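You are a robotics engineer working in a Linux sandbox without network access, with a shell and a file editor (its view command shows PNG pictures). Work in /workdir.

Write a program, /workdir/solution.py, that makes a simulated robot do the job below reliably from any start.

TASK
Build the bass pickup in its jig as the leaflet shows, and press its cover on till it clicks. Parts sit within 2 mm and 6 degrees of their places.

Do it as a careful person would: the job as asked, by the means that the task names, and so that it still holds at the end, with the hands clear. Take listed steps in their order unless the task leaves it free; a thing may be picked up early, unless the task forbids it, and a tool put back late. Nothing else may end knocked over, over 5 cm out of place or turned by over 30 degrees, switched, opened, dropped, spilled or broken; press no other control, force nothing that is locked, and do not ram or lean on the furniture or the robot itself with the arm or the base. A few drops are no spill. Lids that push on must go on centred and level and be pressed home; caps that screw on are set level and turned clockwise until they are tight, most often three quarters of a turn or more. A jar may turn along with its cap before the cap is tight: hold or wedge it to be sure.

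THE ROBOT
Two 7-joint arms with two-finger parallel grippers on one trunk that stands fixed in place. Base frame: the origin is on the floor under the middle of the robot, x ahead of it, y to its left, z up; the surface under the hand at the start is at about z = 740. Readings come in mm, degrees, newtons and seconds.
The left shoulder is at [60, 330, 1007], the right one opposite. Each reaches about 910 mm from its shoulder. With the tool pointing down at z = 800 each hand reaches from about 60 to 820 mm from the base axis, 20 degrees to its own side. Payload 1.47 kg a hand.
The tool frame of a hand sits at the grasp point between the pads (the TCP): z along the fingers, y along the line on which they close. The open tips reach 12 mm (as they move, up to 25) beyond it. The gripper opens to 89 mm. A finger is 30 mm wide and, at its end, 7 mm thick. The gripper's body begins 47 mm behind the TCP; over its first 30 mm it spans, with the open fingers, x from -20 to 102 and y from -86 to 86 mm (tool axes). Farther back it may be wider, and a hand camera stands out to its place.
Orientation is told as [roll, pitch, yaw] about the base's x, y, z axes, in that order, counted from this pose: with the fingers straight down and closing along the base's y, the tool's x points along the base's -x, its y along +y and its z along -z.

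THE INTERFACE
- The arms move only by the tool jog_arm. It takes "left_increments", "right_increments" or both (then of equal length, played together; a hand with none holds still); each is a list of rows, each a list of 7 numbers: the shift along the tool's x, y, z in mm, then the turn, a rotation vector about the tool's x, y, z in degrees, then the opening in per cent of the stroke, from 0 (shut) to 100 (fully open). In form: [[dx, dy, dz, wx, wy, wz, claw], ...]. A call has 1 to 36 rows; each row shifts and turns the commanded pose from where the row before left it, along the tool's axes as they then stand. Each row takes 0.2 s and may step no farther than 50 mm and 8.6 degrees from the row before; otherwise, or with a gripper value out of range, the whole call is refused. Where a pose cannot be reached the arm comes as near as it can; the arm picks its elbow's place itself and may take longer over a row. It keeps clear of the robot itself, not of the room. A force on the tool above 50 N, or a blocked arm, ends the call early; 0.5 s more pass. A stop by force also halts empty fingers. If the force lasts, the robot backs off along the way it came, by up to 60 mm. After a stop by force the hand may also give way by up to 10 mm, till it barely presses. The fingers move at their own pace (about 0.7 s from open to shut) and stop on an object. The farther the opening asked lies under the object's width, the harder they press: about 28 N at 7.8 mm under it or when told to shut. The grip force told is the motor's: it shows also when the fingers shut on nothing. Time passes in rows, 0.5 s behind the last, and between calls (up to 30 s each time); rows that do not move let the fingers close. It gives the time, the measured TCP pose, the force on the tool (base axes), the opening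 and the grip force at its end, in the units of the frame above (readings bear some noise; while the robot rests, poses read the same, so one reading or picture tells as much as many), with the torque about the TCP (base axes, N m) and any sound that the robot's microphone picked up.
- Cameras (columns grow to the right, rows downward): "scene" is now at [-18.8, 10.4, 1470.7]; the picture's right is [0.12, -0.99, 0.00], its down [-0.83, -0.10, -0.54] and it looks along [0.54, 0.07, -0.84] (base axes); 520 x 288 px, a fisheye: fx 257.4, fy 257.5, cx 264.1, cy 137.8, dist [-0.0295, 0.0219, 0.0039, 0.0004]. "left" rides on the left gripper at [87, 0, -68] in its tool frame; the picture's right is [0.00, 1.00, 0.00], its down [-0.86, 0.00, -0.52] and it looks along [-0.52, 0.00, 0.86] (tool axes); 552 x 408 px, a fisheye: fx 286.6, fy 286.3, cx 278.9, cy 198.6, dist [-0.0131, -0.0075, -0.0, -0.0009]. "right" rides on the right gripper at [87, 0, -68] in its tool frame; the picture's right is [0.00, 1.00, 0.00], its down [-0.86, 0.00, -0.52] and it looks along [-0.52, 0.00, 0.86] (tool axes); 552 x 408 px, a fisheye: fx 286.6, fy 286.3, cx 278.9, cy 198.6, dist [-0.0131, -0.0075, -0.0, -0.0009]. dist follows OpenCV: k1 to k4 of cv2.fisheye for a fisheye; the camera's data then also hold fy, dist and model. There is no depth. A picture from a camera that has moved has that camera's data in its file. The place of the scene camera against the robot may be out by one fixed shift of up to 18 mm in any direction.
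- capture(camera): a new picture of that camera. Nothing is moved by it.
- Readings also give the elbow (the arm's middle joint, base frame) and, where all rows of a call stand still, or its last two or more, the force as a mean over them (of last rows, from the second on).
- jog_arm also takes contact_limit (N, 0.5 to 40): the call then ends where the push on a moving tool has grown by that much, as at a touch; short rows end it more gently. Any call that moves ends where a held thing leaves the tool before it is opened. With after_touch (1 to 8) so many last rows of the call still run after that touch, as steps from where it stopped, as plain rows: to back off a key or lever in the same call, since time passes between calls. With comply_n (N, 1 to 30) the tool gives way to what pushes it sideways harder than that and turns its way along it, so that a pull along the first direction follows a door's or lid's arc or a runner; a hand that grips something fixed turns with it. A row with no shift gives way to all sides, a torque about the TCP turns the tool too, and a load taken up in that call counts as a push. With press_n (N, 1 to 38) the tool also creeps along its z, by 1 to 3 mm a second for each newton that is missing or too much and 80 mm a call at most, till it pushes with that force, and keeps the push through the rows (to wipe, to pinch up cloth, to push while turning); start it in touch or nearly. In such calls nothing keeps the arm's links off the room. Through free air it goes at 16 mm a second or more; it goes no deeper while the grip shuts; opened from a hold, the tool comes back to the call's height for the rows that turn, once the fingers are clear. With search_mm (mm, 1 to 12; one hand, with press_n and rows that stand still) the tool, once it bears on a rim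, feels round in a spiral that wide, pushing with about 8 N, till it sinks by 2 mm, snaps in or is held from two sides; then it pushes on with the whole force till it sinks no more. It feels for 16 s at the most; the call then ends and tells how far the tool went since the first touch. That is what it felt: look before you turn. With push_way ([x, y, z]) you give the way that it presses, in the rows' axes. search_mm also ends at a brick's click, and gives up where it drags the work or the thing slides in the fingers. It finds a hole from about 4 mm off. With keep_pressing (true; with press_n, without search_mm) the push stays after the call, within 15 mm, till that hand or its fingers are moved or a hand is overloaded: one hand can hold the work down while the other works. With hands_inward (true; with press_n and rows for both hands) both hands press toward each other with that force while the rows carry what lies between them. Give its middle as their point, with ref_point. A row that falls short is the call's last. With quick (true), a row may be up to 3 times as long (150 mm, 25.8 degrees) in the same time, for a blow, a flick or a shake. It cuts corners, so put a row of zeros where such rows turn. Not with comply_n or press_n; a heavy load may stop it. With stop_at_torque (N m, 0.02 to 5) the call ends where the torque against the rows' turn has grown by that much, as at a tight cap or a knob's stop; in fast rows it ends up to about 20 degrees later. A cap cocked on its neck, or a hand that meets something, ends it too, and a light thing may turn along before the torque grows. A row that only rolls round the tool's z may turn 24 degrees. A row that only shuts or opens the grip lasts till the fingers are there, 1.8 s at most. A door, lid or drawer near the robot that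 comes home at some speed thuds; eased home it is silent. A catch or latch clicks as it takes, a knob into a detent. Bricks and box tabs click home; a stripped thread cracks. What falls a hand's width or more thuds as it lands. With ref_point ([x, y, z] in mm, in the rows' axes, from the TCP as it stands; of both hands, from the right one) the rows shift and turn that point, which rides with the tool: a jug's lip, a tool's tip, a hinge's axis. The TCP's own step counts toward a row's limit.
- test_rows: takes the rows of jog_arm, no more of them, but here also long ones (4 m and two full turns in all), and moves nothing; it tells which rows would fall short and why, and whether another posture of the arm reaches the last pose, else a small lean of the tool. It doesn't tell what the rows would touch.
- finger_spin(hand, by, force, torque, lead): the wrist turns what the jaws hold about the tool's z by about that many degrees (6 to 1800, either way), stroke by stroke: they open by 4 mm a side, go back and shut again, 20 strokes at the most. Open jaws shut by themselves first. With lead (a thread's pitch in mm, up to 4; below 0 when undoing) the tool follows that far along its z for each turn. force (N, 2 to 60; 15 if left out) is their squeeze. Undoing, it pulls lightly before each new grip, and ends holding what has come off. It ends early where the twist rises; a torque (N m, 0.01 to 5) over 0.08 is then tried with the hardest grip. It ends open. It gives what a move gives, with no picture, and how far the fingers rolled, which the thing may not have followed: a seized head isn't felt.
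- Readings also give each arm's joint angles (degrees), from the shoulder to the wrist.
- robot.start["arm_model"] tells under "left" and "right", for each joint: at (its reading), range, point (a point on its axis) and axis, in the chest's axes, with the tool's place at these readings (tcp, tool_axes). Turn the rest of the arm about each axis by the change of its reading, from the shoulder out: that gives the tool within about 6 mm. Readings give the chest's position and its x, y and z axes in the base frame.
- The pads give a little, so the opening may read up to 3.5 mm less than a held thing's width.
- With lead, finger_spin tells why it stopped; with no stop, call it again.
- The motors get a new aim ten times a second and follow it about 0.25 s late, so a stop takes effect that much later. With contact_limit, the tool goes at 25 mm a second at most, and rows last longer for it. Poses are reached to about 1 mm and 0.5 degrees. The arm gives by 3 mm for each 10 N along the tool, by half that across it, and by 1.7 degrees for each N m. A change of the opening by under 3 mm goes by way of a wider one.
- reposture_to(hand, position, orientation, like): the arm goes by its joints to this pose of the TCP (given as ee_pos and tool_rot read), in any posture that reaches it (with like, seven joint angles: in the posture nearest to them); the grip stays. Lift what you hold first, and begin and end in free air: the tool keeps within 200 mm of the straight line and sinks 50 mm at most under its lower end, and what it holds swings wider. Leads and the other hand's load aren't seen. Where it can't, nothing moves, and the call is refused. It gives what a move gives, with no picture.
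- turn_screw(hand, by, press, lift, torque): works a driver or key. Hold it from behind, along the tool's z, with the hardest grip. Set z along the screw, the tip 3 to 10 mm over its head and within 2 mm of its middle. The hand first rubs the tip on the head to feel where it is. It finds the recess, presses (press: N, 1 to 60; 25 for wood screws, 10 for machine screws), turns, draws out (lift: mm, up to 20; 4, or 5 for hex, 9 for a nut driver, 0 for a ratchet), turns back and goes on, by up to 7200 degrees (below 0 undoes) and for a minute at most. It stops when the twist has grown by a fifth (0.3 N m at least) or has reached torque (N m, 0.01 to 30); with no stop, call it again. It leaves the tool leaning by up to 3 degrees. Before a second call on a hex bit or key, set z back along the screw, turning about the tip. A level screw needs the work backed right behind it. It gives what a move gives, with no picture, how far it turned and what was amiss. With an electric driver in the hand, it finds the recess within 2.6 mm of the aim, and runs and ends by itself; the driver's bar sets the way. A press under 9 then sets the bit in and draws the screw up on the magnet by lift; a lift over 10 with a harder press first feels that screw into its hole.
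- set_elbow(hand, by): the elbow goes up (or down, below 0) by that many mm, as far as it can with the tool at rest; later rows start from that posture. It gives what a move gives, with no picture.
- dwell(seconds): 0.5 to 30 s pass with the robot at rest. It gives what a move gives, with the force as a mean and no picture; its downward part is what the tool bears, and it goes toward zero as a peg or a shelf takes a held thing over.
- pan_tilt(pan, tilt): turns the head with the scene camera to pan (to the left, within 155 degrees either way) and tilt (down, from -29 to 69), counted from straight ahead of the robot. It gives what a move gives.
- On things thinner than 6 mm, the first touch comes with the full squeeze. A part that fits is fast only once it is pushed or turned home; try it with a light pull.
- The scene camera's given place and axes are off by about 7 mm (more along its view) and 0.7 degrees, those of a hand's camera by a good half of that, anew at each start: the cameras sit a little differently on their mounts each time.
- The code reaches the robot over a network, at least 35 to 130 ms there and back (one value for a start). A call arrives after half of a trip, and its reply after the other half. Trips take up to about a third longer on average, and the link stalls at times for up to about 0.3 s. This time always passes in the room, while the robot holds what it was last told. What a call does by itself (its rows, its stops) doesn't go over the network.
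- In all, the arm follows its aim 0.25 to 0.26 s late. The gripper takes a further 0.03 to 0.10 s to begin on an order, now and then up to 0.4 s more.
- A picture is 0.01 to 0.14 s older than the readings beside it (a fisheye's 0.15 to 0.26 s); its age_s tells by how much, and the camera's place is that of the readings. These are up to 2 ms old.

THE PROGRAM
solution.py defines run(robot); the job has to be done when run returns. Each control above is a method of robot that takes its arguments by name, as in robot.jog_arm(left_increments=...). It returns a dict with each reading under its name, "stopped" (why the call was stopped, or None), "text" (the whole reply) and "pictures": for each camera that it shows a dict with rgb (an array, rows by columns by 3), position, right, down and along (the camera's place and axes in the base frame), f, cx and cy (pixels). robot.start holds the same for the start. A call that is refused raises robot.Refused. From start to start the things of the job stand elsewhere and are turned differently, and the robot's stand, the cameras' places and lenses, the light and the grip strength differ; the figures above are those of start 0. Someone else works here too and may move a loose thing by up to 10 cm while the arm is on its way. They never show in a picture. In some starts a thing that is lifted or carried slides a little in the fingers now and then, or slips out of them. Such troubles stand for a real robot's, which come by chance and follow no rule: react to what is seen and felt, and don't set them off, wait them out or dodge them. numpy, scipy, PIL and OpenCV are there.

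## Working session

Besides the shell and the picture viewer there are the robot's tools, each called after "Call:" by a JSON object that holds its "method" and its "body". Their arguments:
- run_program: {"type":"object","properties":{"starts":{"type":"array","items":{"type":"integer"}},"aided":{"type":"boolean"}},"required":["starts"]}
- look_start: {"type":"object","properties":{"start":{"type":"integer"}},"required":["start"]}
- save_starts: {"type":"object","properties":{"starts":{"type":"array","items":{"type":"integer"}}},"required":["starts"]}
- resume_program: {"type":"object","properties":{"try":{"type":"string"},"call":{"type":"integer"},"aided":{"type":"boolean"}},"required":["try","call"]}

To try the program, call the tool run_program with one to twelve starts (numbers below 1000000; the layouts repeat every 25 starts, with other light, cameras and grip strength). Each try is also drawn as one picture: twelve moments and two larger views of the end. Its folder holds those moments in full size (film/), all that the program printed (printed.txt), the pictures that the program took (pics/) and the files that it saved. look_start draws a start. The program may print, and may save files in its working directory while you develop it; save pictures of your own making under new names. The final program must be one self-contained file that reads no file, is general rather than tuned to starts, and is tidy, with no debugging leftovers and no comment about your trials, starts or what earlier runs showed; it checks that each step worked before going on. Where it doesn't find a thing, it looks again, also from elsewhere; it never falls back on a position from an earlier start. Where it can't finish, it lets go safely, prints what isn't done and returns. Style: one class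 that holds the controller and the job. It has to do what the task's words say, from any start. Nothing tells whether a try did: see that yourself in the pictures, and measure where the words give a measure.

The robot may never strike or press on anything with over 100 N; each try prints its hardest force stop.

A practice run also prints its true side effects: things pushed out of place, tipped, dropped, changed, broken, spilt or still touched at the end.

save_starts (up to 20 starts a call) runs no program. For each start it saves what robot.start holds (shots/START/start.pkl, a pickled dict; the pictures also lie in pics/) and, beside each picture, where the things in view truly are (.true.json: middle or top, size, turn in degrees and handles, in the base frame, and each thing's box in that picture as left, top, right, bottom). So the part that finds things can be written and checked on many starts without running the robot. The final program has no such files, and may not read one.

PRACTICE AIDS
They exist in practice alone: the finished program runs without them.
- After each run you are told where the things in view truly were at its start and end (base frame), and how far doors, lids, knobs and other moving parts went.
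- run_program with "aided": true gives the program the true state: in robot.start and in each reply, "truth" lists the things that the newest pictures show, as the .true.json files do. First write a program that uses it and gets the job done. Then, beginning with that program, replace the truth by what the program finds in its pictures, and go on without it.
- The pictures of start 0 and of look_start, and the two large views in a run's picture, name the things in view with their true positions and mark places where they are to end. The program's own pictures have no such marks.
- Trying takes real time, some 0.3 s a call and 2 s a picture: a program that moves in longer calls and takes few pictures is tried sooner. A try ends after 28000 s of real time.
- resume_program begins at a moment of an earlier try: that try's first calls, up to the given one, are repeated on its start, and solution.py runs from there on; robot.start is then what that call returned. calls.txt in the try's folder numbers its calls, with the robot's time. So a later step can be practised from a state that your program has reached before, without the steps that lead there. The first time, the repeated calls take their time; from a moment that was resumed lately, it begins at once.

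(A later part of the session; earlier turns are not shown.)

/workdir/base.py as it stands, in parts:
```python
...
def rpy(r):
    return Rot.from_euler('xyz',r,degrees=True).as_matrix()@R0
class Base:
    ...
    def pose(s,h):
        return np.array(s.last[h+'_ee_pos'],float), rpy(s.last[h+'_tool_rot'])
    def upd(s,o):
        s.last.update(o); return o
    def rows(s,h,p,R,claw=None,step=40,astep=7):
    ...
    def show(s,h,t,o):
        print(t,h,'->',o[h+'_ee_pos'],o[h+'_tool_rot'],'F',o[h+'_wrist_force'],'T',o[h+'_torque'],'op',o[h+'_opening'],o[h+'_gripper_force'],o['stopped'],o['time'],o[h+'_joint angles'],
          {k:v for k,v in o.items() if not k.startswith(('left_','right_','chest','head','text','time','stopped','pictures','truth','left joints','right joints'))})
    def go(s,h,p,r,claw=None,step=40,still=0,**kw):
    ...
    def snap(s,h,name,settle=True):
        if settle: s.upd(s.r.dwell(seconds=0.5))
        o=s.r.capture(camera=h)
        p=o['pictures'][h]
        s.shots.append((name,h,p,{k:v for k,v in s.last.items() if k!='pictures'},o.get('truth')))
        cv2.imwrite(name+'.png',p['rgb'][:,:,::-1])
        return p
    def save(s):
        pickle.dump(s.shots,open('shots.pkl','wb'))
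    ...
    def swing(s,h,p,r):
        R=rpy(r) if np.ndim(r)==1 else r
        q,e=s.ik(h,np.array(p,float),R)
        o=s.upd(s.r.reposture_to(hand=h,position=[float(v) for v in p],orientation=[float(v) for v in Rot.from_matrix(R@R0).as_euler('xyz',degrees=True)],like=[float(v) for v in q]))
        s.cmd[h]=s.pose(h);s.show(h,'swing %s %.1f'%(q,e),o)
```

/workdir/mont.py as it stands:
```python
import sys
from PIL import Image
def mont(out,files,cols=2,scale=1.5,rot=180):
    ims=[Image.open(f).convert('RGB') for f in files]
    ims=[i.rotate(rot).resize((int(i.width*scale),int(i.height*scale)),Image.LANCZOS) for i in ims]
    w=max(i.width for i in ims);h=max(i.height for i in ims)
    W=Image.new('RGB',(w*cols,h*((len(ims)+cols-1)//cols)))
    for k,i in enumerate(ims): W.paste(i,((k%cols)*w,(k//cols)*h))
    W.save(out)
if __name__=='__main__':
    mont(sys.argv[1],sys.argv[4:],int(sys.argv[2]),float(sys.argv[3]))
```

```bash
cd /workdir && python - <<'E'
s=open('base.py').read()
s+='''
    def fine(s,h,p,r,claw=None,tol=.4,n=3,**kw):
        R=rpy(r) if np.ndim(r)==1 else r
        p=np.array(p,float)
        for i in range(n):
            s.cmd[h]=s.pose(h)
            s.go(h,p,R,claw,**kw)
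            q,Q=s.pose(h)
            if np.linalg.norm(q-p)<tol*2 and Rot.from_matrix(Q.T@R).magnitude()<.006: break
    def jog(s,h,rows,**kw):
        o=s.upd(s.r.jog_arm(**{h+'_increments':[[float(v) for v in r] for r in rows]},**kw))
        s.claw[h]=rows[-1][6];s.cmd[h]=s.pose(h);s.show(h,'jog %s %s'%(np.sum(rows,0)[:3],kw),o)
        if kw: print('   TEXT',o['text'][:400].replace('\\n',' | '))
        return o
    def down(s,h,d,lim=4,step=1.,**kw):
        n=int(np.ceil(d/step))
        return s.jog(h,[[0,0,d/n,0,0,0,s.claw[h]]]*n,contact_limit=lim,**kw)
    def grip(s,h,c):
        return s.jog(h,[[0,0,0,0,0,0,c]]*3)
    def up(s,h,d):
        n=int(np.ceil(d/25))
        return s.jog(h,[[0,0,-d/n,0,0,0,s.claw[h]]]*n)
    def tell(s,*names):
        for t in s.shots[-1][4] or []:
            if any(n in t['name'] for n in names): print('    TRUE',t['name'],t['centre'],t['yaw'],t['tilt'],t['foot_top_z'])
'''
open('base.py','w').write(s)
E
cat base.py > solution.py; cat >> solution.py <<'E'
def run(robot):
    b=Base(robot)
    b.swing('left',[400,400,1000],[0,0,180])
    b.swing('right',[400,-300,1000],[0,0,180])
    h='left'
    b.go(h,[450,110,950],[0,0,180],claw=15,still=3)
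    try:
        b.swing('right',[450,-130,960],[0,-60,90]); b.snap('right','g0')
        b.go('right',[450,-20,940],[0,-60,90]); b.snap('right','g1')
        b.go('right',[450,-130,960],[0,-60,90])
        b.go(h,[450,110,950],[0,0,90]); b.go('right',[450,-20,940],[0,-60,90]); b.snap('right','g2')
        b.go(h,[450,110,950],[0,0,90],claw=60,still=4);b.snap('right','g3')
        b.go('right',[450,-130,960],[0,-60,90])
        b.swing('right',[400,-300,1000],[0,0,180])
    except robot.Refused as e: print('refused',e)
    b.fine(h,[450,330,850],[0,0,180])
    for c in (0,10,25,55,100):
        b.fine(h,[450,330,785],[0,0,180],claw=c,still=5);b.snap(h,'f%d'%c)
        b.down(h,36,2);b.upd(robot.dwell(seconds=.5));b.show(h,'dwell',b.last)
        b.up(h,20)
    b.save()
E
```

```text
(no output)
```

Call:
{"method": "run_program", "body": {"starts": [0], "aided": true}}

```text
start 0: the program ran to its end; ended at 89 s after 54 calls; force stops 0; side effects: none; picture: runs/008_start0/film.png
truly, at the start (base frame, mm): pickup baseplate middle [588.0, 239.0, 750.0], turned -102.0 degrees; ferrite bar middle [541.0, 103.0, 757.0], turned -96.0 degrees; wound coil middle [603.0, 36.0, 746.0], turned -95.0 degrees; wound coil middle [699.0, 322.0, 746.0], turned 147.0 degrees; pole piece middle [491.0, 215.0, 752.0], turned 129.0 degrees; pole piece middle [683.0, 192.0, 752.0], turned 156.0 degrees; pole piece middle [575.0, -75.0, 752.0], turned 37.0 degrees; pole piece middle [759.0, 116.0, 752.0], turned -86.0 degrees; pole piece middle [503.0, -90.0, 752.0], turned 81.0 degrees; pole piece middle [670.0, 261.0, 752.0], turned 5.0 degrees; pole piece middle [558.0, -3.0, 752.0], turned 38.0 degrees; pole piece middle [592.0, 159.0, 752.0],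 turned 64.0 degrees; pickup cover middle [531.0, -176.0, 750.0], turned 173.0 degrees; magnet rest middle [541.0, 103.0, 747.0], turned -96.0 degrees; pole holder middle [685.0, -130.0, 747.0], turned -90.0 degrees
truly, at the end (base frame, mm): pickup baseplate middle [588.0, 239.0, 750.0], turned -102.0 degrees; ferrite bar middle [541.0, 103.0, 757.0], turned -96.0 degrees; wound coil middle [603.0, 36.0, 746.0], turned -95.0 degrees; wound coil middle [699.0, 322.0, 746.0], turned 147.0 degrees; pole piece middle [491.0, 215.0, 752.0], turned 129.0 degrees; pole piece middle [575.0, -75.0, 752.0], turned 37.0 degrees; pole piece middle [503.0, -90.0, 752.0], turned 81.0 degrees; pole piece middle [558.0, -3.0, 752.0], turned 38.0 degrees; pole piece middle [592.0, 159.0, 752.0], turned 64.0 degrees; pickup cover middle [531.0, -176.0, 750.0], turned 173.0 degrees; magnet rest middle [541.0, 103.0, 747.0], turned -96.0 degrees; pole holder middle [685.0, -130.0, 747.0], turned -90.0 degrees
6] T [-0.02, -0.02, 0.02] op 88.8 0.0 stopped in row 34 (left hand): the force on the tool changed by as much as was asked; the commanded pose now lies on the row's line, as far along as the tool got 87.5 [-8.6, 11.5, 8.2, 145.5, -4.1, 23.2, 3.1] {}
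   TEXT time: 87.5 | left_ee_pos: [450.6, 328.5, 752.7] | left_tool_rot: [0.0, -0.1, 179.8] | left_wrist_force: [0.0, 0.3, -0.6] | left_torque: [-0.02, -0.02, 0.02] | left_opening: 88.8 | left_gripper_force: 0.0 | left_joint angles: [-8.6, 11.5, 8.2, 145.5, -4.1, 23.2, 3.1] | left_elbow: [170.0, 338.1, 1279.6] | right_ee_pos: [400.3, -300.0, 1000.0] | right_tool_rot: [0.2, 0.0, 179.8] | right_wrist_force: [-0.4, 0.7, 0.7] | righ
dwell left -> [450.6, 328.5, 752.7] [0.0, -0.1, 179.8] F [-0.4, -0.7, -0.5] T [0.0, 0.04, 0.03] op 88.8 0.2 None 88.6 [-8.6, 11.5, 8.2, 145.5, -4.1, 23.2, 3.1] {'arm_model': {'left': {'at': [59.12, -36.77, -32.69, 122.82, -18.86, 89.38, -147.85], 'range': [[-175.0, 175.0], [-116.0, 118.0], [-175.0, 175.0], [-3.0, 181.0], [-175.0, 175.0], [-95.0, 178.0], [-175.0, 175.0]], 'point': [[60.0, 330.0, 0.0], [60.0, 330.0, 0.0], [-30.0, 480.5, 234.7], [12.5, 464.7, 261.2], [316.5, 303.4, 330.8], [316.5, 303.4, 330.8], [380.9, 262.9, 233.8]], 'axis': [[0.0, 0.0, -1.0], [0.8582, 0.5133, 0.0], [0.3073, -0.5138, -0.801], [0.5003, 0.8033, -0.3233], [-0.8468, 0.5318, 0.0108], [0.5318, 0.8469, -0.0001], [0.0001, 0.0001, 1.0]], 'slides': [False, False, False, False, False, False, False], 'tcp': [380.9, 262.9, 84.0], 'tool_axes': [[-1.0, -0.0004, 0.0001], [-0.0004, 1.0, -0.0001], [-0.0001, -0.0001, -1.0]]}, 'right': {'at': [26.32, -2.07, 5.52, 112.9, 0.21, 69.17, -148.26], 'range': [[-175.0, 175.0], [-116.0, 118.0], [-175.0, 175.0], [-3.0, 181.0], [-175.0, 175.0], [-95.0, 178.0], [-175.0, 175.0]], 'point': [[60.0, -330.0, 0.0], [60.0, -330.0, 0.0], [50.5, -334.7, 292.8], [95.1, -307.0, 294.7], [390.5, -123.8, 245.3], [390.5, -123.8, 245.3], [455.2, -83.8, 148.3]], 'axis': [[0.0, 0.0, 1.0], [-0.4434, 0.8963, 0.0], [-0.0324, -0.016, 0.9993], [-0.5275, 0.8496, -0.0035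], [0.7947, 0.4919, -0.3557], [-0.5264, 0.8503, 0.0], [-0.0001, -0.0001, -1.0]], 'slides': [False, False, False, False, False, False, False], 'tcp': [455.2, -83.8, -1.5], 'tool_axes': [[-1.0, -0.0004, 0.0001], [-0.0004, 1.0, -0.0001], [-0.0001, -0.0001, -1.0]]}}}
jog [  0.   0. -20.] {} left -> [450.9, 328.4, 772.4] [0.0, -0.1, 179.8] F [-0.1, -0.1, -0.2] T [-0.03, -0.01, -0.02] op 88.8 0.2 None 89.4 [-8.9, 7.8, 8.8, 145.5, -2.6, 26.9, 2.0] {}
```

```bash
cd /workdir && sed -i "s/'pictures','truth',/'pictures','truth','arm_model',/" base.py && grep -v TEXT runs/008*/printed.txt | cut -c1-250 | tail -42; python mont.py v/m.png 3 1 runs/008_start0/{g0,g1,g2,g3,f0,f10,f25,f55,f100}.png
```

```text
swing [-11.64 -25.11   0.   135.7   -0.    69.4  -11.64] 0.0 left -> [400.0, 400.1, 999.7] [0.1, 0.0, -179.8] F [-0.3, -0.3, 0.8] T [-0.01, -0.04, 0.03] op 89.0 0.1 None 3.5 [-10.1, -25.1, -1.4, 135.7, -0.5, 69.4, -11.0] {}
swing [  5.05 -26.31   0.   136.63  -0.    69.68   5.06] 0.0 right -> [399.9, -300.4, 1000.4] [-0.2, 0.2, -179.9] F [0.0, 0.3, -0.3] T [-0.01, 0.0, 0.02] op 88.8 0.1 None 7.3 [3.4, -26.5, 1.3, 136.7, 0.8, 69.6, 4.1] {}
go [450 110 950] left -> [449.3, 111.2, 951.3] [-0.1, -0.1, 179.7] F [-0.4, 0.0, -0.6] T [0.01, -0.01, 0.03] op 13.5 0.0 None 10.0 [4.2, -3.6, 24.7, 123.3, 1.7, 60.1, 27.7] {}
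swing [  1.75  -4.63   0.   137.99  68.24  68.75  51.25] 0.0 right -> [450.2, -130.1, 960.2] [-0.2, -60.0, 90.2] F [-0.5, -0.6, 0.2] T [-0.01, 0.01, 0.01] op 88.8 0.1 None 12.2 [4.9, -4.6, -3.1, 138.0, 68.1, 68.5, 51.2] {}
go [450 -20 940] right -> [450.0, -20.6, 941.6] [0.0, -60.0, 90.1] F [0.6, -0.5, 0.8] T [-0.01, -0.01, -0.04] op 88.8 0.1 None 14.5 [13.6, 1.1, 6.2, 135.1, 80.5, 55.6, 52.1] {}
go [ 450 -130  960] right -> [451.2, -131.6, 961.6] [-0.2, -60.0, 90.1] F [-0.7, -0.3, -0.3] T [-0.02, 0.01, 0.01] op 88.8 0.1 None 16.9 [4.5, -4.6, -3.0, 137.8, 67.9, 68.8, 51.4] {}
go [450 110 950] left -> [449.0, 109.9, 949.8] [-0.1, -0.1, 89.7] F [0.8, -0.3, -0.2] T [0.01, 0.0, 0.0] op 13.5 0.0 None 20.1 [7.6, -3.5, 21.5, 123.5, 1.4, 59.7, -61.8] {}
go [450 -20 940] right -> [451.2, -22.0, 941.2] [0.0, -60.0, 90.0] F [-0.6, 0.0, -0.3] T [0.03, -0.03, 0.03] op 88.8 0.0 None 21.3 [13.3, 1.2, 6.3, 135.0, 80.3, 55.8, 52.1] {}
go [450 110 950] left -> [449.0, 109.7, 949.8] [-0.1, -0.1, 89.9] F [0.3, 0.5, 0.1] T [0.01, 0.01, 0.0] op 53.5 0.1 None 24.4 [7.6, -3.4, 21.5, 123.5, 1.4, 59.7, -61.7] {}
go [ 450 -130  960] right -> [449.3, -131.0, 959.0] [-0.2, -60.0, 90.1] F [-0.1, 0.3, 0.2] T [-0.02, 0.0, 0.01] op 88.8 0.0 None 26.8 [4.3, -4.7, -2.6, 138.3, 68.2, 68.5, 51.0] {}
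swing [  5.05 -26.31   0.   136.63  -0.    69.68   5.06] 0.0 right -> [400.2, -300.1, 1000.3] [0.1, 0.1, 179.9] F [-0.3, -1.2, -0.6] T [-0.01, 0.01, 0.02] op 88.8 0.1 None 28.9 [5.1, -26.3, 0.1, 136.6, -0.1, 69.7, 5.3] {}
go [450. 330. 850.] left -> [451.3, 331.5, 850.3] [0.0, -0.3, 179.9] F [0.2, 0.3, 0.4] T [0.03, 0.05, -0.01] op 53.5 0.1 None 32.1 [-9.8, -4.1, 9.6, 142.5, 1.1, 41.8, -1.2] {}
go [450. 330. 850.] left -> [449.0, 328.6, 850.2] [-0.1, 0.2, 179.8] F [0.5, 0.6, 0.7] T [0.01, 0.03, 0.0] op 53.5 0.1 None 32.9 [-9.6, -4.7, 9.8, 143.5, 1.1, 41.0, -0.8] {}
go [450. 330. 850.] left -> [451.3, 331.3, 849.6] [-0.1, 0.2, -179.7] F [-0.8, 0.0, 0.0] T [-0.02, -0.04, -0.01] op 53.5 0.0 None 33.6 [-9.8, -4.3, 9.7, 143.1, 1.0, 40.9, -0.6] {}
go [450. 330. 785.] left -> [447.9, 329.2, 785.0] [0.0, -0.1, 179.8] F [0.3, 0.4, -0.8] T [0.01, -0.01, -0.01] op 0.1 22.5 None 35.6 [-9.5, 5.3, 9.4, 145.8, -1.8, 29.1, 1.3] {}
go [450. 330. 785.] left -> [450.5, 329.6, 784.8] [0.0, -0.1, 179.8] F [0.2, 0.0, 0.1] T [0.0, -0.01, 0.02] op 0.1 22.3 None 37.4 [-9.5, 5.7, 9.4, 145.3, -2.0, 29.2, 1.3] {}
jog [ 0.  0. 36.] {'contact_limit': 2} left -> [450.6, 329.2, 764.5] [0.0, -0.1, 179.8] F [-0.6, 0.0, -0.3] T [0.01, 0.0, 0.01] op 0.1 23.0 stopped in row 22 (left hand): the force on the tool changed by as much as was asked; the commanded pose now l
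dwell left -> [450.5, 329.2, 764.5] [0.0, -0.1, 179.8] F [-0.5, 0.6, 1.1] T [0.02, 0.03, 0.01] op 0.1 23.3 None 44.6 [-9.2, 9.3, 8.9, 145.5, -3.4, 25.5, 2.4] {'arm_model': {'left': {'at': [59.12, -36.77, -32.69, 122.82, -18.86, 89.38, -147.85], 'rang
jog [  0.   0. -20.] {} left -> [449.5, 329.4, 785.6] [0.0, -0.1, 179.8] F [-0.3, 0.0, 0.2] T [0.04, -0.01, 0.0] op 0.1 23.3 None 45.6 [-9.5, 5.4, 9.4, 145.5, -1.9, 29.3, 1.3] {}
go [450. 330. 785.] left -> [450.6, 329.5, 784.7] [0.0, -0.1, -179.7] F [-0.2, -0.4, 0.0] T [0.02, -0.02, 0.0] op 8.0 0.0 None 47.3 [-9.4, 5.7, 9.3, 145.3, -2.0, 29.2, 1.8] {}
go [450. 330. 785.] left -> [449.4, 330.3, 784.6] [0.0, -0.1, -179.7] F [-0.6, -0.7, 0.0] T [0.0, -0.02, 0.01] op 8.0 0.1 None 49.1 [-9.5, 5.6, 9.2, 145.5, -1.9, 29.1, 1.6] {}
jog [ 0.  0. 36.] {'contact_limit': 2} left -> [450.1, 330.5, 765.2] [0.0, -0.1, -179.7] F [-0.3, -0.1, -0.3] T [-0.01, 0.0, 0.01] op 8.0 0.0 stopped in row 22 (left hand): the force on the tool changed by as much as was asked; the commanded pose now
dwell left -> [450.2, 330.5, 765.2] [0.0, -0.1, -179.7] F [0.5, -0.8, 0.4] T [-0.02, -0.02, 0.04] op 8.0 0.1 None 56.4 [-9.2, 9.2, 8.7, 145.5, -3.3, 25.6, 2.7] {'arm_model': {'left': {'at': [59.12, -36.77, -32.69, 122.82, -18.86, 89.38, -147.85], 'ra
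jog [  0.   0. -20.] {} left -> [449.0, 331.0, 784.1] [0.0, 0.1, 179.8] F [-0.3, 0.0, 0.1] T [-0.01, 0.0, -0.03] op 8.0 0.1 None 57.2 [-9.5, 5.5, 9.2, 145.9, -1.9, 28.7, 1.1] {}
go [450. 330. 785.] left -> [450.4, 329.7, 785.4] [0.0, 0.1, -179.7] F [0.1, -0.3, -0.4] T [0.01, -0.01, -0.01] op 21.9 0.1 None 59.0 [-9.4, 5.5, 9.2, 145.5, -1.9, 29.0, 1.7] {}
jog [ 0.  0. 36.] {'contact_limit': 2} left -> [451.4, 329.3, 765.3] [0.0, 0.1, -179.7] F [-0.6, 0.3, 0.5] T [-0.04, -0.01, 0.0] op 21.9 0.0 stopped in row 21 (left hand): the force on the tool changed by as much as was asked; the commanded pose now 
dwell left -> [451.4, 329.3, 765.3] [0.0, 0.1, -179.7] F [-0.3, 0.6, -0.7] T [-0.03, -0.01, 0.01] op 21.9 0.1 None 66.1 [-9.0, 9.2, 8.7, 145.5, -3.3, 25.3, 2.9] {'arm_model': {'left': {'at': [59.12, -36.77, -32.69, 122.82, -18.86, 89.38, -147.85], 'r
jog [  0.   0. -20.] {} left -> [451.4, 329.4, 785.0] [0.0, 0.1, -179.7] F [0.8, -0.1, 0.5] T [0.01, 0.01, 0.03] op 21.9 0.0 None 67.0 [-9.2, 5.7, 9.1, 145.4, -1.9, 28.9, 1.9] {}
go [450. 330. 785.] left -> [450.2, 330.0, 785.0] [0.0, 0.1, 179.8] F [0.5, 0.7, 0.6] T [0.03, -0.01, 0.01] op 48.6 0.1 None 68.8 [-9.3, 5.5, 9.1, 145.6, -1.9, 28.9, 1.2] {}
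jog [ 0.  0. 36.] {'contact_limit': 2} left -> [450.2, 330.2, 763.1] [0.0, 0.1, 179.8] F [0.2, -0.3, -0.3] T [-0.02, 0.02, 0.0] op 48.6 0.0 stopped in row 24 (left hand): the force on the tool changed by as much as was asked; the commanded pose now l
dwell left -> [450.2, 330.2, 763.1] [0.0, 0.1, 179.8] F [0.0, 0.3, -0.2] T [0.0, 0.0, -0.03] op 48.6 0.1 None 76.5 [-9.0, 9.4, 8.6, 145.8, -3.4, 24.8, 2.3] {'arm_model': {'left': {'at': [59.12, -36.77, -32.69, 122.82, -18.86, 89.38, -147.85], 'range'
jog [  0.   0. -20.] {} left -> [449.3, 331.2, 783.4] [0.0, 0.0, 179.8] F [-0.2, 0.5, 1.1] T [-0.02, 0.02, 0.04] op 48.6 0.1 None 77.3 [-9.4, 5.7, 9.0, 145.7, -1.8, 28.7, 0.9] {}
go [450. 330. 785.] left -> [449.6, 329.5, 784.6] [0.0, -0.1, 179.8] F [-0.3, 0.0, -0.6] T [-0.01, 0.06, -0.01] op 88.8 0.2 None 79.0 [-9.2, 5.6, 9.1, 145.5, -1.7, 29.1, 1.2] {}
jog [ 0.  0. 36.] {'contact_limit': 2} left -> [450.6, 328.5, 752.7] [0.0, -0.1, 179.8] F [0.0, 0.3, -0.6] T [-0.02, -0.02, 0.02] op 88.8 0.0 stopped in row 34 (left hand): the force on the tool changed by as much as was asked; the commanded pose now
dwell left -> [450.6, 328.5, 752.7] [0.0, -0.1, 179.8] F [-0.4, -0.7, -0.5] T [0.0, 0.04, 0.03] op 88.8 0.2 None 88.6 [-8.6, 11.5, 8.2, 145.5, -4.1, 23.2, 3.1] {'arm_model': {'left': {'at': [59.12, -36.77, -32.69, 122.82, -18.86, 89.38, -147.85], 'ra
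jog [  0.   0. -20.] {} left -> [450.9, 328.4, 772.4] [0.0, -0.1, 179.8] F [-0.1, -0.1, -0.2] T [-0.03, -0.01, -0.02] op 88.8 0.2 None 89.4 [-8.9, 7.8, 8.8, 145.5, -2.6, 26.9, 2.0] {}
```

View /workdir/v/m.png

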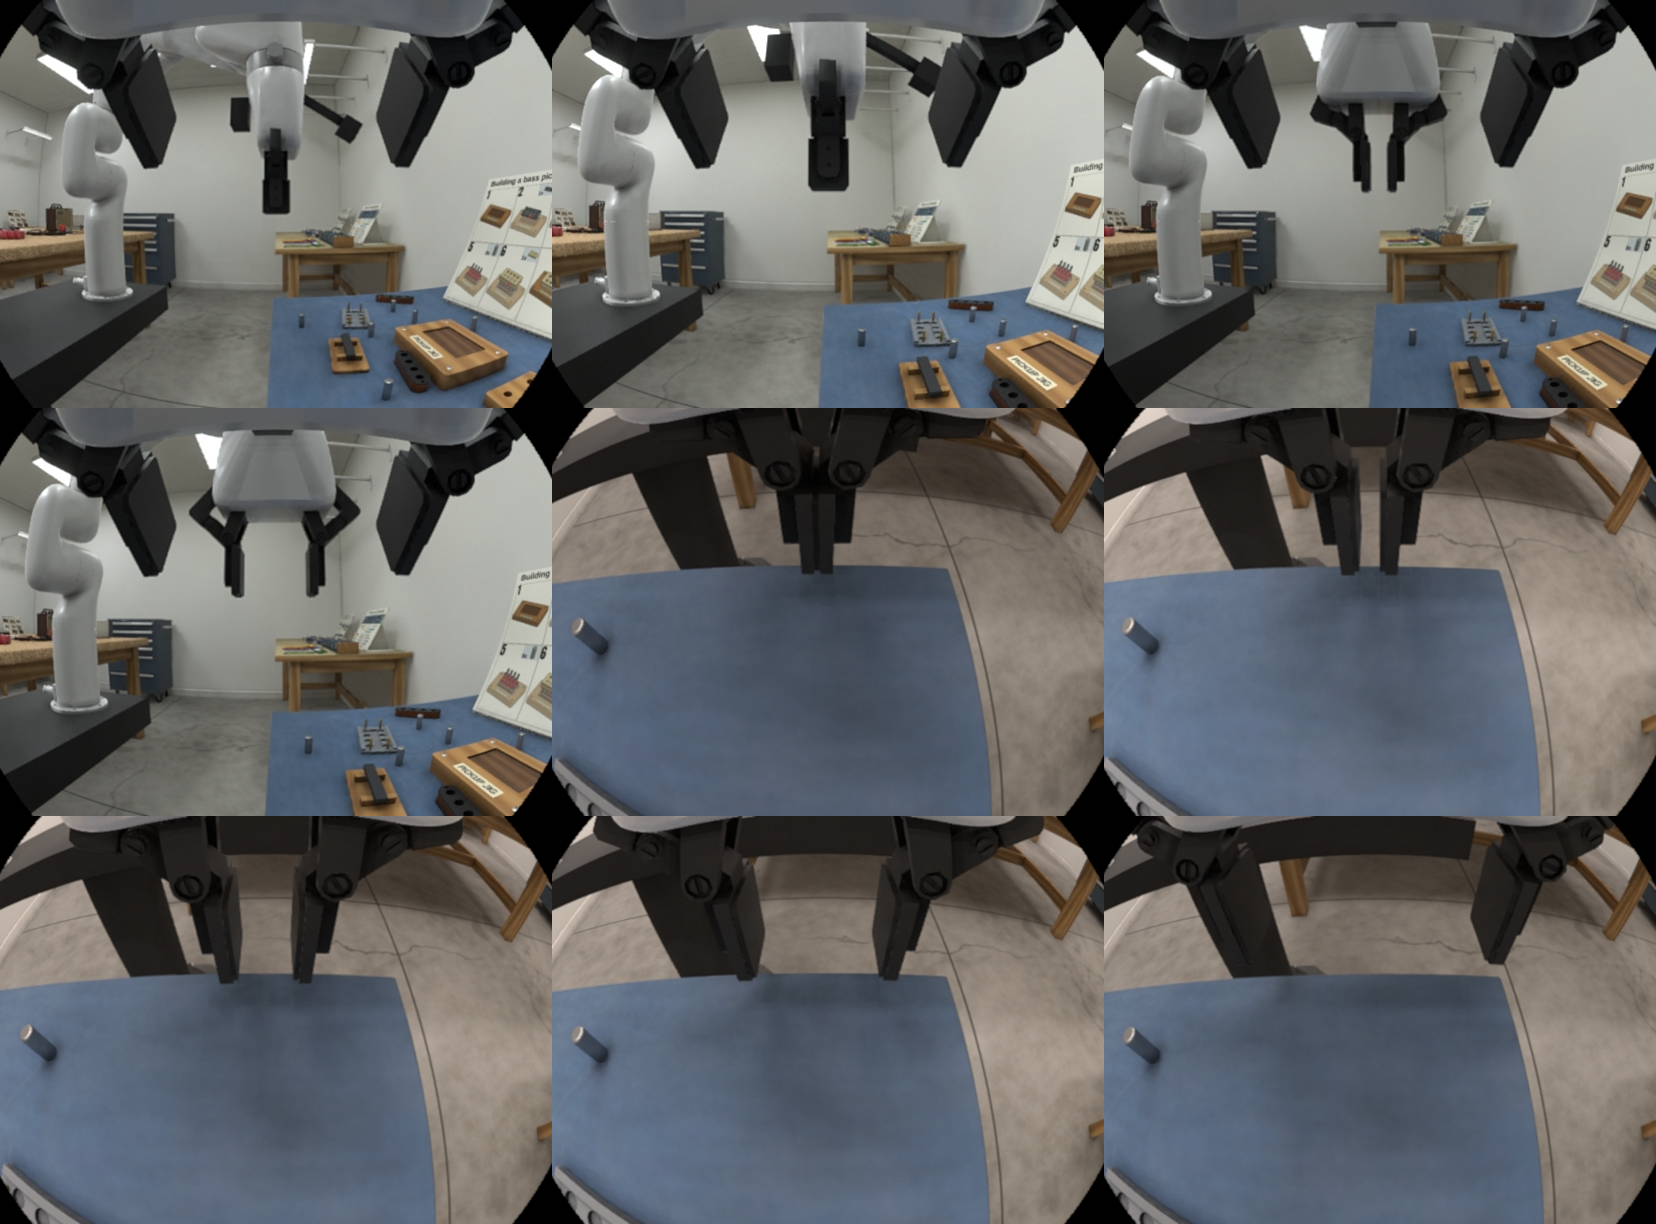

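```bash
cd /workdir && sed -i "s/        if kw: print('   TEXT'.*/        if kw: print('   TEXT',[l for l in o['text'].split('\\\\n') if not l.startswith(('left_','right_','chest','head','time'))])/" base.py && cat base.py > solution.py; cat >> solution.py <<'E'
def tip(o): return 12.3+np.sqrt(55**2-(o/2-9.03)**2)-42.04
def run(robot):
    b=Base(robot)
    b.swing('left',[400,400,1000],[0,0,180])
    b.swing('right',[400,-300,1000],[0,0,180])
    h='left'
    b.go(h,[675,60,850],[0,0,90],claw=10)
    b.fine(h,[675,60,795],[0,0,90],n=1);b.down(h,20,2);b.up(h,12)
    b.fine(h,[675,0,795],[0,0,90],n=1);b.down(h,20,2);b.up(h,60)
    b.go(h,[588,239,850],[0,0,78],claw=68)
    b.fine(h,[588,239,790],[0,0,78],n=1);b.snap(h,'a0')
    b.go(h,[588,239,743+tip(48)],[0,0,78]);b.snap(h,'a1')
    b.grip(h,40);b.snap(h,'a2');off=b.pose(h)[0]-[588,239,740]
    b.up(h,60);b.snap(h,'a3');b.tell('base')
    b.go(h,[675,60,830],[0,0,90]);b.snap(h,'a4');b.tell('base')
    b.fine(h,[675,60+off[1],766+off[2]],[0,0,90],n=1);b.snap(h,'a5');b.tell('base')
    b.down(h,12,4);b.snap(h,'a6');b.tell('base')
    b.jog(h,[[0,0,0,0,0,0,40]]*3,press_n=12,search_mm=3);b.snap(h,'a7');b.tell('base')
    b.grip(h,65);b.up(h,50);b.snap(h,'a8');b.tell('base')
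    b.go(h,[541,103,850],[0,0,84],claw=30)
    b.fine(h,[541,103,800],[0,0,84],n=1);b.snap(h,'b0')
    b.go(h,[541,103,755.5+tip(11)],[0,0,84]);b.snap(h,'b1')
    b.grip(h,0);b.snap(h,'b2');off=b.pose(h)[0]-[541,103,754]
    b.up(h,40);b.snap(h,'b3');b.tell('bar')
    b.go(h,[675,60,830],[0,0,90]);b.snap(h,'b4');b.tell('bar')
    b.fine(h,[675,60+off[1],768+off[2]],[0,0,90],n=1);b.snap(h,'b5');b.tell('bar')
    b.down(h,12,4);b.snap(h,'b6');b.tell('bar')
    b.jog(h,[[0,0,0,0,0,0,0]]*3,press_n=12,search_mm=3);b.snap(h,'b7');b.tell('bar')
    b.grip(h,20);b.up(h,50);b.snap(h,'b8');b.tell('bar','base')
    b.save()
E
cat > pr.sh <<'E'
#!/bin/bash
d=$(ls -d runs/* | tail -1); echo $d
sed -E 's/ \[[-0-9., ]*\] \{\}$//; s/; the commanded pose now lies on the row.s line, as far along as the tool got//; s/the force on the tool changed by as much as was asked/TOUCH/' $d/printed.txt | cut -c1-${1:-330}
E
chmod +x pr.sh
```

```text
(no output)
```

Call:
{"method": "run_program", "body": {"starts": [0], "aided": true}}

```text
start 0: the program ran to its end; ended at 86 s after 67 calls; force stops 0; side effects: none; picture: runs/009_start0/film.png
truly, at the start (base frame, mm): pickup baseplate middle [588.0, 239.0, 750.0], turned -102.0 degrees; ferrite bar middle [541.0, 103.0, 757.0], turned -96.0 degrees; wound coil middle [603.0, 36.0, 746.0], turned -95.0 degrees; wound coil middle [699.0, 322.0, 746.0], turned 147.0 degrees; pole piece middle [491.0, 215.0, 752.0], turned 129.0 degrees; pole piece middle [683.0, 192.0, 752.0], turned 156.0 degrees; pole piece middle [575.0, -75.0, 752.0], turned 37.0 degrees; pole piece middle [759.0, 116.0, 752.0], turned -86.0 degrees; pole piece middle [503.0, -90.0, 752.0], turned 81.0 degrees; pole piece middle [670.0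, 261.0, 752.0], turned 5.0 degrees; pole piece middle [558.0, -3.0, 752.0], turned 38.0 degrees; pole piece middle [592.0, 159.0, 752.0], turned 64.0 degrees; pickup cover middle [531.0, -176.0, 750.0], turned 173.0 degrees; magnet rest middle [541.0, 103.0, 747.0], turned -96.0 degrees; pole holder middle [685.0, -130.0, 747.0], turned -90.0 degrees
truly, at the end (base frame, mm): pickup baseplate middle [674.0, 60.0, 769.0], turned -90.0 degrees; ferrite bar middle [675.0, 60.0, 764.0], turned -90.0 degrees; wound coil middle [603.0, 36.0, 746.0], turned -95.0 degrees; wound coil middle [699.0, 322.0, 746.0], turned 147.0 degrees; pole piece middle [491.0, 215.0, 752.0], turned 129.0 degrees; pole piece middle [683.0, 192.0, 752.0], turned 156.0 degrees; pole piece middle [575.0, -75.0, 752.0], turned 37.0 degrees; pole piece middle [759.0, 116.0, 752.0], turned -86.0 degrees; pole piece middle [503.0, -90.0, 752.0], turned 81.0 degrees; pole piece middle [670.0, 261.0, 752.0], turned 5.0 degrees; pole piece middle [558.0, -3.0, 752.0], turned 38.0 degrees; pole piece middle [592.0, 159.0, 752.0], turned 64.0 degrees; pickup cover middle [531.0, -176.0, 750.0], turned 173.0 degrees; magnet rest middle [541.0, 103.0, 747.0], turned -96.0 degrees; pole holder middle [685.0, -130.0, 747.0], turned -90.0 degrees; leaflet middle [923.0, 93.0, 873.0], turned -84.0 degrees
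0.01, 0.0, -0.01] op 11.0 28.0 None 64.0 [6.9, 23.9, 20.0, 112.9, -11.4, 44.8, -63.0] {}
    TRUE ferrite bar [541.0, 103.0, 797.0] -96.0 0 [794.0, 800.0]
go [675  60 830] left -> [676.5, 61.2, 829.5] [0.0, -0.3, 90.3] F [0.7, -0.1, -0.3] T [0.01, 0.06, -0.02] op 11.0 28.1 None 66.6 [14.0, 50.2, 15.7, 67.1, -13.6, 64.6, -59.5] {}
    TRUE ferrite bar [676.0, 64.0, 805.0] -90.0 0 [802.0, 809.0]
go [675.   58.  794.9] left -> [674.5, 59.5, 796.5] [0.3, 0.3, 89.8] F [0.1, -0.2, -0.5] T [-0.01, -0.02, 0.03] op 11.0 28.0 None 69.3 [13.8, 52.3, 15.7, 68.9, -13.7, 60.6, -59.8] {}
    TRUE ferrite bar [674.0, 62.0, 772.0] -90.0 0 [769.0, 776.0]
jog [ 0.  0. 12.] {'contact_limit': 4} left -> [675.7, 57.4, 789.0] [0.3, 0.3, 89.8] F [-0.8, -0.3, 1.5] T [0.0, 0.0, 0.0] op 11.0 28.5 stopped in row 11 (left hand): the force on the tool changed by as much as was asked; the commanded pose now lies on the row's line, as far along as the tool got 73.2 [14.1, 53.4, 15.6, 68.2, -13.9, 60.3, -59.7] {}
   TEXT ["left joints allow a turn about the tool's z of: [130.0, -260.0]", "stopped in row 11 (left hand): the force on the tool changed by as much as was asked; the commanded pose now lies on the row's line, as far along as the tool got"]
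    TRUE ferrite bar [675.0, 60.0, 765.0] -90.0 0 [762.0, 768.0]
jog [0 0 0] {'press_n': 12, 'search_mm': 3} left -> [674.0, 57.2, 789.3] [-1.4, 0.4, 89.8] F [-0.3, 0.2, 0.9] T [0.03, 0.0, 0.02] op 11.0 28.2 stopped in row 3 (left hand): it sank and bears again, or is held from two sides; the commanded pose is now the measured one 81.7 [13.9, 51.5, 15.4, 71.9, -14.5, 56.9, -58.9] {'the left tool went since the first touch': [-1.2, 0.4, 0.3]}
   TEXT ["left joints allow a turn about the tool's z of: [130.0, -260.0]", 'the left tool went since the first touch: [-1.2, 0.4, 0.3]', 'stopped in row 3 (left hand): it sank and bears again, or is held from two sides; the commanded pose is now the measured one']
    TRUE ferrite bar [675.0, 60.0, 765.0] -90.0 2 [762.0, 769.0]
jog [0 0 0] {} left -> [674.4, 57.3, 789.5] [-1.5, 0.4, 89.7] F [1.3, 0.2, 2.8] T [0.03, 0.01, 0.0] op 18.2 0.0 None 84.2 [13.9, 51.6, 15.4, 71.8, -14.5, 56.9, -58.9] {}
jog [  0.   0. -50.] {} left -> [673.3, 58.6, 838.8] [-1.4, 0.5, 89.7] F [-0.7, 0.0, 0.0] T [0.01, 0.0, -0.01] op 18.2 0.2 None 85.2 [13.5, 47.4, 16.2, 70.7, -13.6, 62.2, -59.5] {}
    TRUE pickup baseplate [674.0, 60.0, 769.0] -90.0 0 [759.0, 780.0]
    TRUE ferrite bar [675.0, 60.0, 764.0] -90.0 0 [761.0, 767.0]
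```

```bash
cd /workdir && ./pr.sh 420; python mont.py v/m.png 3 1 runs/009_start0/{a1,a3,a5,a7,a8,b1,b3,b5,b8}.png
```

```text
runs/009_start0
swing [-11.64 -25.11   0.   135.7   -0.    69.4  -11.64] 0.0 left -> [400.2, 400.3, 999.5] [0.1, 0.0, -179.9] F [-0.3, -0.3, 0.8] T [-0.01, -0.04, 0.03] op 89.0 0.1 None 3.5
swing [  5.05 -26.31   0.   136.63  -0.    69.68   5.06] 0.0 right -> [400.2, -299.8, 1000.2] [0.0, 0.2, -179.8] F [-0.2, 0.1, 0.6] T [-0.02, 0.01, -0.02] op 88.8 0.0 None 7.3
go [675  60 850] left -> [675.1, 60.7, 850.6] [0.0, -0.2, 89.7] F [-1.0, 0.3, 0.2] T [0.0, 0.01, 0.03] op 7.9 0.0 None 10.4
go [675.  60. 795.] left -> [674.8, 58.4, 796.7] [0.1, 0.2, 90.4] F [1.2, -0.5, -0.1] T [-0.01, 0.0, 0.01] op 7.9 0.0 None 11.4
jog [ 0.  0. 20.] {'contact_limit': 2} left -> [674.2, 58.6, 784.2] [0.1, 0.2, 90.3] F [0.0, 0.1, 0.7] T [0.0, 0.01, 0.04] op 7.9 0.5 stopped in row 12 (left hand): TOUCH 14.5
   TEXT ["left joints allow a turn about the tool's z of: [130.0, -260.0]", "stopped in row 12 (left hand): TOUCH"]
jog [  0.   0. -12.] {} left -> [674.6, 59.2, 796.0] [0.2, 0.3, 90.3] F [0.1, -0.3, -0.9] T [0.03, -0.01, -0.01] op 7.9 0.0 None 15.2
go [675.   0. 795.] left -> [676.0, -1.6, 795.6] [-0.4, -0.1, 89.9] F [-0.2, -0.3, 0.6] T [0.04, 0.01, 0.04] op 7.9 0.0 None 17.0
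jog [ 0.  0. 20.] {'contact_limit': 2} left -> [675.4, 0.4, 787.2] [-0.3, -0.2, 89.9] F [0.4, 0.0, 0.5] T [0.04, 0.06, 0.02] op 7.9 0.4 stopped in row 12 (left hand): TOUCH 19.9
   TEXT ["left joints allow a turn about the tool's z of: [130.0, -250.0]", "stopped in row 12 (left hand): TOUCH"]
jog [  0.   0. -60.] {} left -> [674.0, -0.3, 844.2] [-0.3, -0.2, 89.9] F [0.2, -0.1, 0.0] T [-0.01, 0.04, 0.0] op 7.9 0.1 None 21.0
go [588 239 850] left -> [587.2, 238.2, 851.8] [0.1, 0.1, 77.9] F [0.0, -0.3, -0.8] T [0.02, -0.02, -0.01] op 59.9 0.1 None 23.0
go [588. 239. 790.] left -> [587.8, 240.0, 789.7] [0.1, -0.1, 78.0] F [0.2, 0.1, 0.1] T [0.0, 0.0, 0.02] op 59.9 0.1 None 24.1
go [588.  239.  766.2] left -> [589.5, 241.3, 766.2] [0.1, -0.1, 78.0] F [-0.6, -0.4, -0.8] T [0.03, 0.01, 0.02] op 59.9 0.1 None 26.2
jog [0 0 0] {} left -> [589.6, 241.5, 766.7] [0.1, -0.1, 78.0] F [-0.6, -0.1, 2.3] T [0.02, 0.11, 0.0] op 47.5 27.6 None 29.5
jog [  0.   0. -60.] {} left -> [588.4, 240.2, 826.7] [0.1, 0.0, 78.0] F [0.0, 0.0, -1.0] T [-0.04, 0.01, 0.01] op 47.5 27.4 None 31.9
    TRUE pickup baseplate [588.0, 237.0, 811.0] -102.0 0 [800.0, 821.0]
go [675  60 830] left -> [674.8, 56.9, 828.6] [-0.3, 0.0, 90.0] F [-0.1, 0.3, -0.2] T [0.01, 0.0, 0.01] op 47.5 28.2 None 35.0
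    TRUE pickup baseplate [675.0, 54.0, 812.0] -90.0 0 [801.0, 823.0]
go [675.   62.4 792.7] left -> [674.6, 63.4, 795.3] [-0.1, -0.1, 90.0] F [1.1, -0.6, -0.7] T [-0.04, -0.05, 0.05] op 47.5 27.8 None 37.0
    TRUE pickup baseplate [675.0, 60.0, 779.0] -90.0 0 [769.0, 790.0]
jog [ 0.  0. 12.] {'contact_limit': 4} left -> [676.9, 64.1, 788.4] [-0.1, -0.1, 90.0] F [-0.6, 0.7, 1.3] T [-0.01, 0.0, 0.03] op 47.5 28.1 stopped in row 9 (left hand): TOUCH 40.5
   TEXT ["left joints allow a turn about the tool's z of: [130.0, -260.0]", "stopped in row 9 (left hand): TOUCH"]
    TRUE pickup baseplate [676.0, 61.0, 772.0] -90.0 0 [762.0, 783.0]
jog [0 0 0] {'press_n': 12, 'search_mm': 3} left -> [674.4, 63.6, 785.4] [-0.1, 0.0, 90.0] F [0.3, -0.5, 1.3] T [0.05, 0.07, 0.01] op 47.5 27.5 stopped in row 3 (left hand): it sank and bears again, or is held from two sides; the commanded pose is now the measured one 50.0 [13.8, 52.5, 14.9, 70.4, -13.9, 58.7, -59.6] {'the left tool went since the first touch': [-1.3, 0.2, -2.3]}
   TEXT ["left joints allow a turn about the tool's z of: [130.0, -260.0]", 'the left tool went since the first touch: [-1.3, 0.2, -2.3]', 'stopped in row 3 (left hand): it sank and bears again, or is held from two sides; the commanded pose is now the measured one']
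    TRUE pickup baseplate [675.0, 61.0, 770.0] -90.0 0 [759.0, 780.0]
jog [0 0 0] {} left -> [674.4, 63.6, 785.4] [-0.2, 0.0, 90.0] F [-1.3, -0.1, 0.2] T [0.0, -0.01, -0.04] op 57.7 0.0 None 52.6
jog [  0.   0. -50.] {} left -> [674.2, 63.3, 834.7] [-0.1, 0.1, 90.0] F [-0.3, 0.1, -0.1] T [0.0, -0.04, 0.02] op 57.7 0.2 None 53.5
    TRUE pickup baseplate [675.0, 61.0, 770.0] -90.0 0 [759.0, 780.0]
go [541 103 850] left -> [541.6, 105.3, 850.8] [0.2, 0.1, 84.1] F [0.8, -0.2, 0.0] T [-0.01, 0.01, 0.02] op 26.8 0.1 None 56.3
go [541. 103. 800.] left -> [541.3, 101.0, 800.6] [-0.3, 0.0, 83.6] F [-0.4, 0.1, 0.1] T [0.02, 0.0, 0.01] op 26.1 0.1 None 57.2
go [541.  103.  780.6] left -> [540.8, 100.7, 781.0] [-0.3, 0.0, 83.6] F [0.3, -0.4, 0.6] T [0.05, 0.0, 0.02] op 26.1 0.1 None 59.2
jog [0 0 0] {} left -> [540.5, 101.0, 780.9] [-0.3, 0.0, 83.6] F [-0.6, -0.4, -0.6] T [-0.03, 0.02, 0.03] op 11.0 28.4 None 61.7
jog [  0.   0. -40.] {} left -> [540.9, 100.7, 820.6] [-0.3, 0.0, 83.6] F [0.3, 0.1, -1.3] T [0.01, 0.0, -0.01] op 11.0 28.0 None 64.0
    TRUE ferrite bar [541.0, 103.0, 797.0] -96.0 0 [794.0, 800.0]
go [675  60 830] left -> [676.5, 61.2, 829.5] [0.0, -0.3, 90.3] F [0.7, -0.1, -0.3] T [0.01, 0.06, -0.02] op 11.0 28.1 None 66.6
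    TRUE ferrite bar [676.0, 64.0, 805.0] -90.0 0 [802.0, 809.0]
go [675.   58.  794.9] left -> [674.5, 59.5, 796.5] [0.3, 0.3, 89.8] F [0.1, -0.2, -0.5] T [-0.01, -0.02, 0.03] op 11.0 28.0 None 69.3
    TRUE ferrite bar [674.0, 62.0, 772.0] -90.0 0 [769.0, 776.0]
jog [ 0.  0. 12.] {'contact_limit': 4} left -> [675.7, 57.4, 789.0] [0.3, 0.3, 89.8] F [-0.8, -0.3, 1.5] T [0.0, 0.0, 0.0] op 11.0 28.5 stopped in row 11 (left hand): TOUCH 73.2
   TEXT ["left joints allow a turn about the tool's z of: [130.0, -260.0]", "stopped in row 11 (left hand): TOUCH"]
    TRUE ferrite bar [675.0, 60.0, 765.0] -90.0 0 [762.0, 768.0]
jog [0 0 0] {'press_n': 12, 'search_mm': 3} left -> [674.0, 57.2, 789.3] [-1.4, 0.4, 89.8] F [-0.3, 0.2, 0.9] T [0.03, 0.0, 0.02] op 11.0 28.2 stopped in row 3 (left hand): it sank and bears again, or is held from two sides; the commanded pose is now the measured one 81.7 [13.9, 51.5, 15.4, 71.9, -14.5, 56.9, -58.9] {'the left tool went since the first touch': [-1.2, 0.4, 0.3]}
   TEXT ["left joints allow a turn about the tool's z of: [130.0, -260.0]", 'the left tool went since the first touch: [-1.2, 0.4, 0.3]', 'stopped in row 3 (left hand): it sank and bears again, or is held from two sides; the commanded pose is now the measured one']
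    TRUE ferrite bar [675.0, 60.0, 765.0] -90.0 2 [762.0, 769.0]
jog [0 0 0] {} left -> [674.4, 57.3, 789.5] [-1.5, 0.4, 89.7] F [1.3, 0.2, 2.8] T [0.03, 0.01, 0.0] op 18.2 0.0 None 84.2
jog [  0.   0. -50.] {} left -> [673.3, 58.6, 838.8] [-1.4, 0.5, 89.7] F [-0.7, 0.0, 0.0] T [0.01, 0.0, -0.01] op 18.2 0.2 None 85.2
    TRUE pickup baseplate [674.0, 60.0, 769.0] -90.0 0 [759.0, 780.0]
    TRUE ferrite bar [675.0, 60.0, 764.0] -90.0 0 [761.0, 767.0]
```

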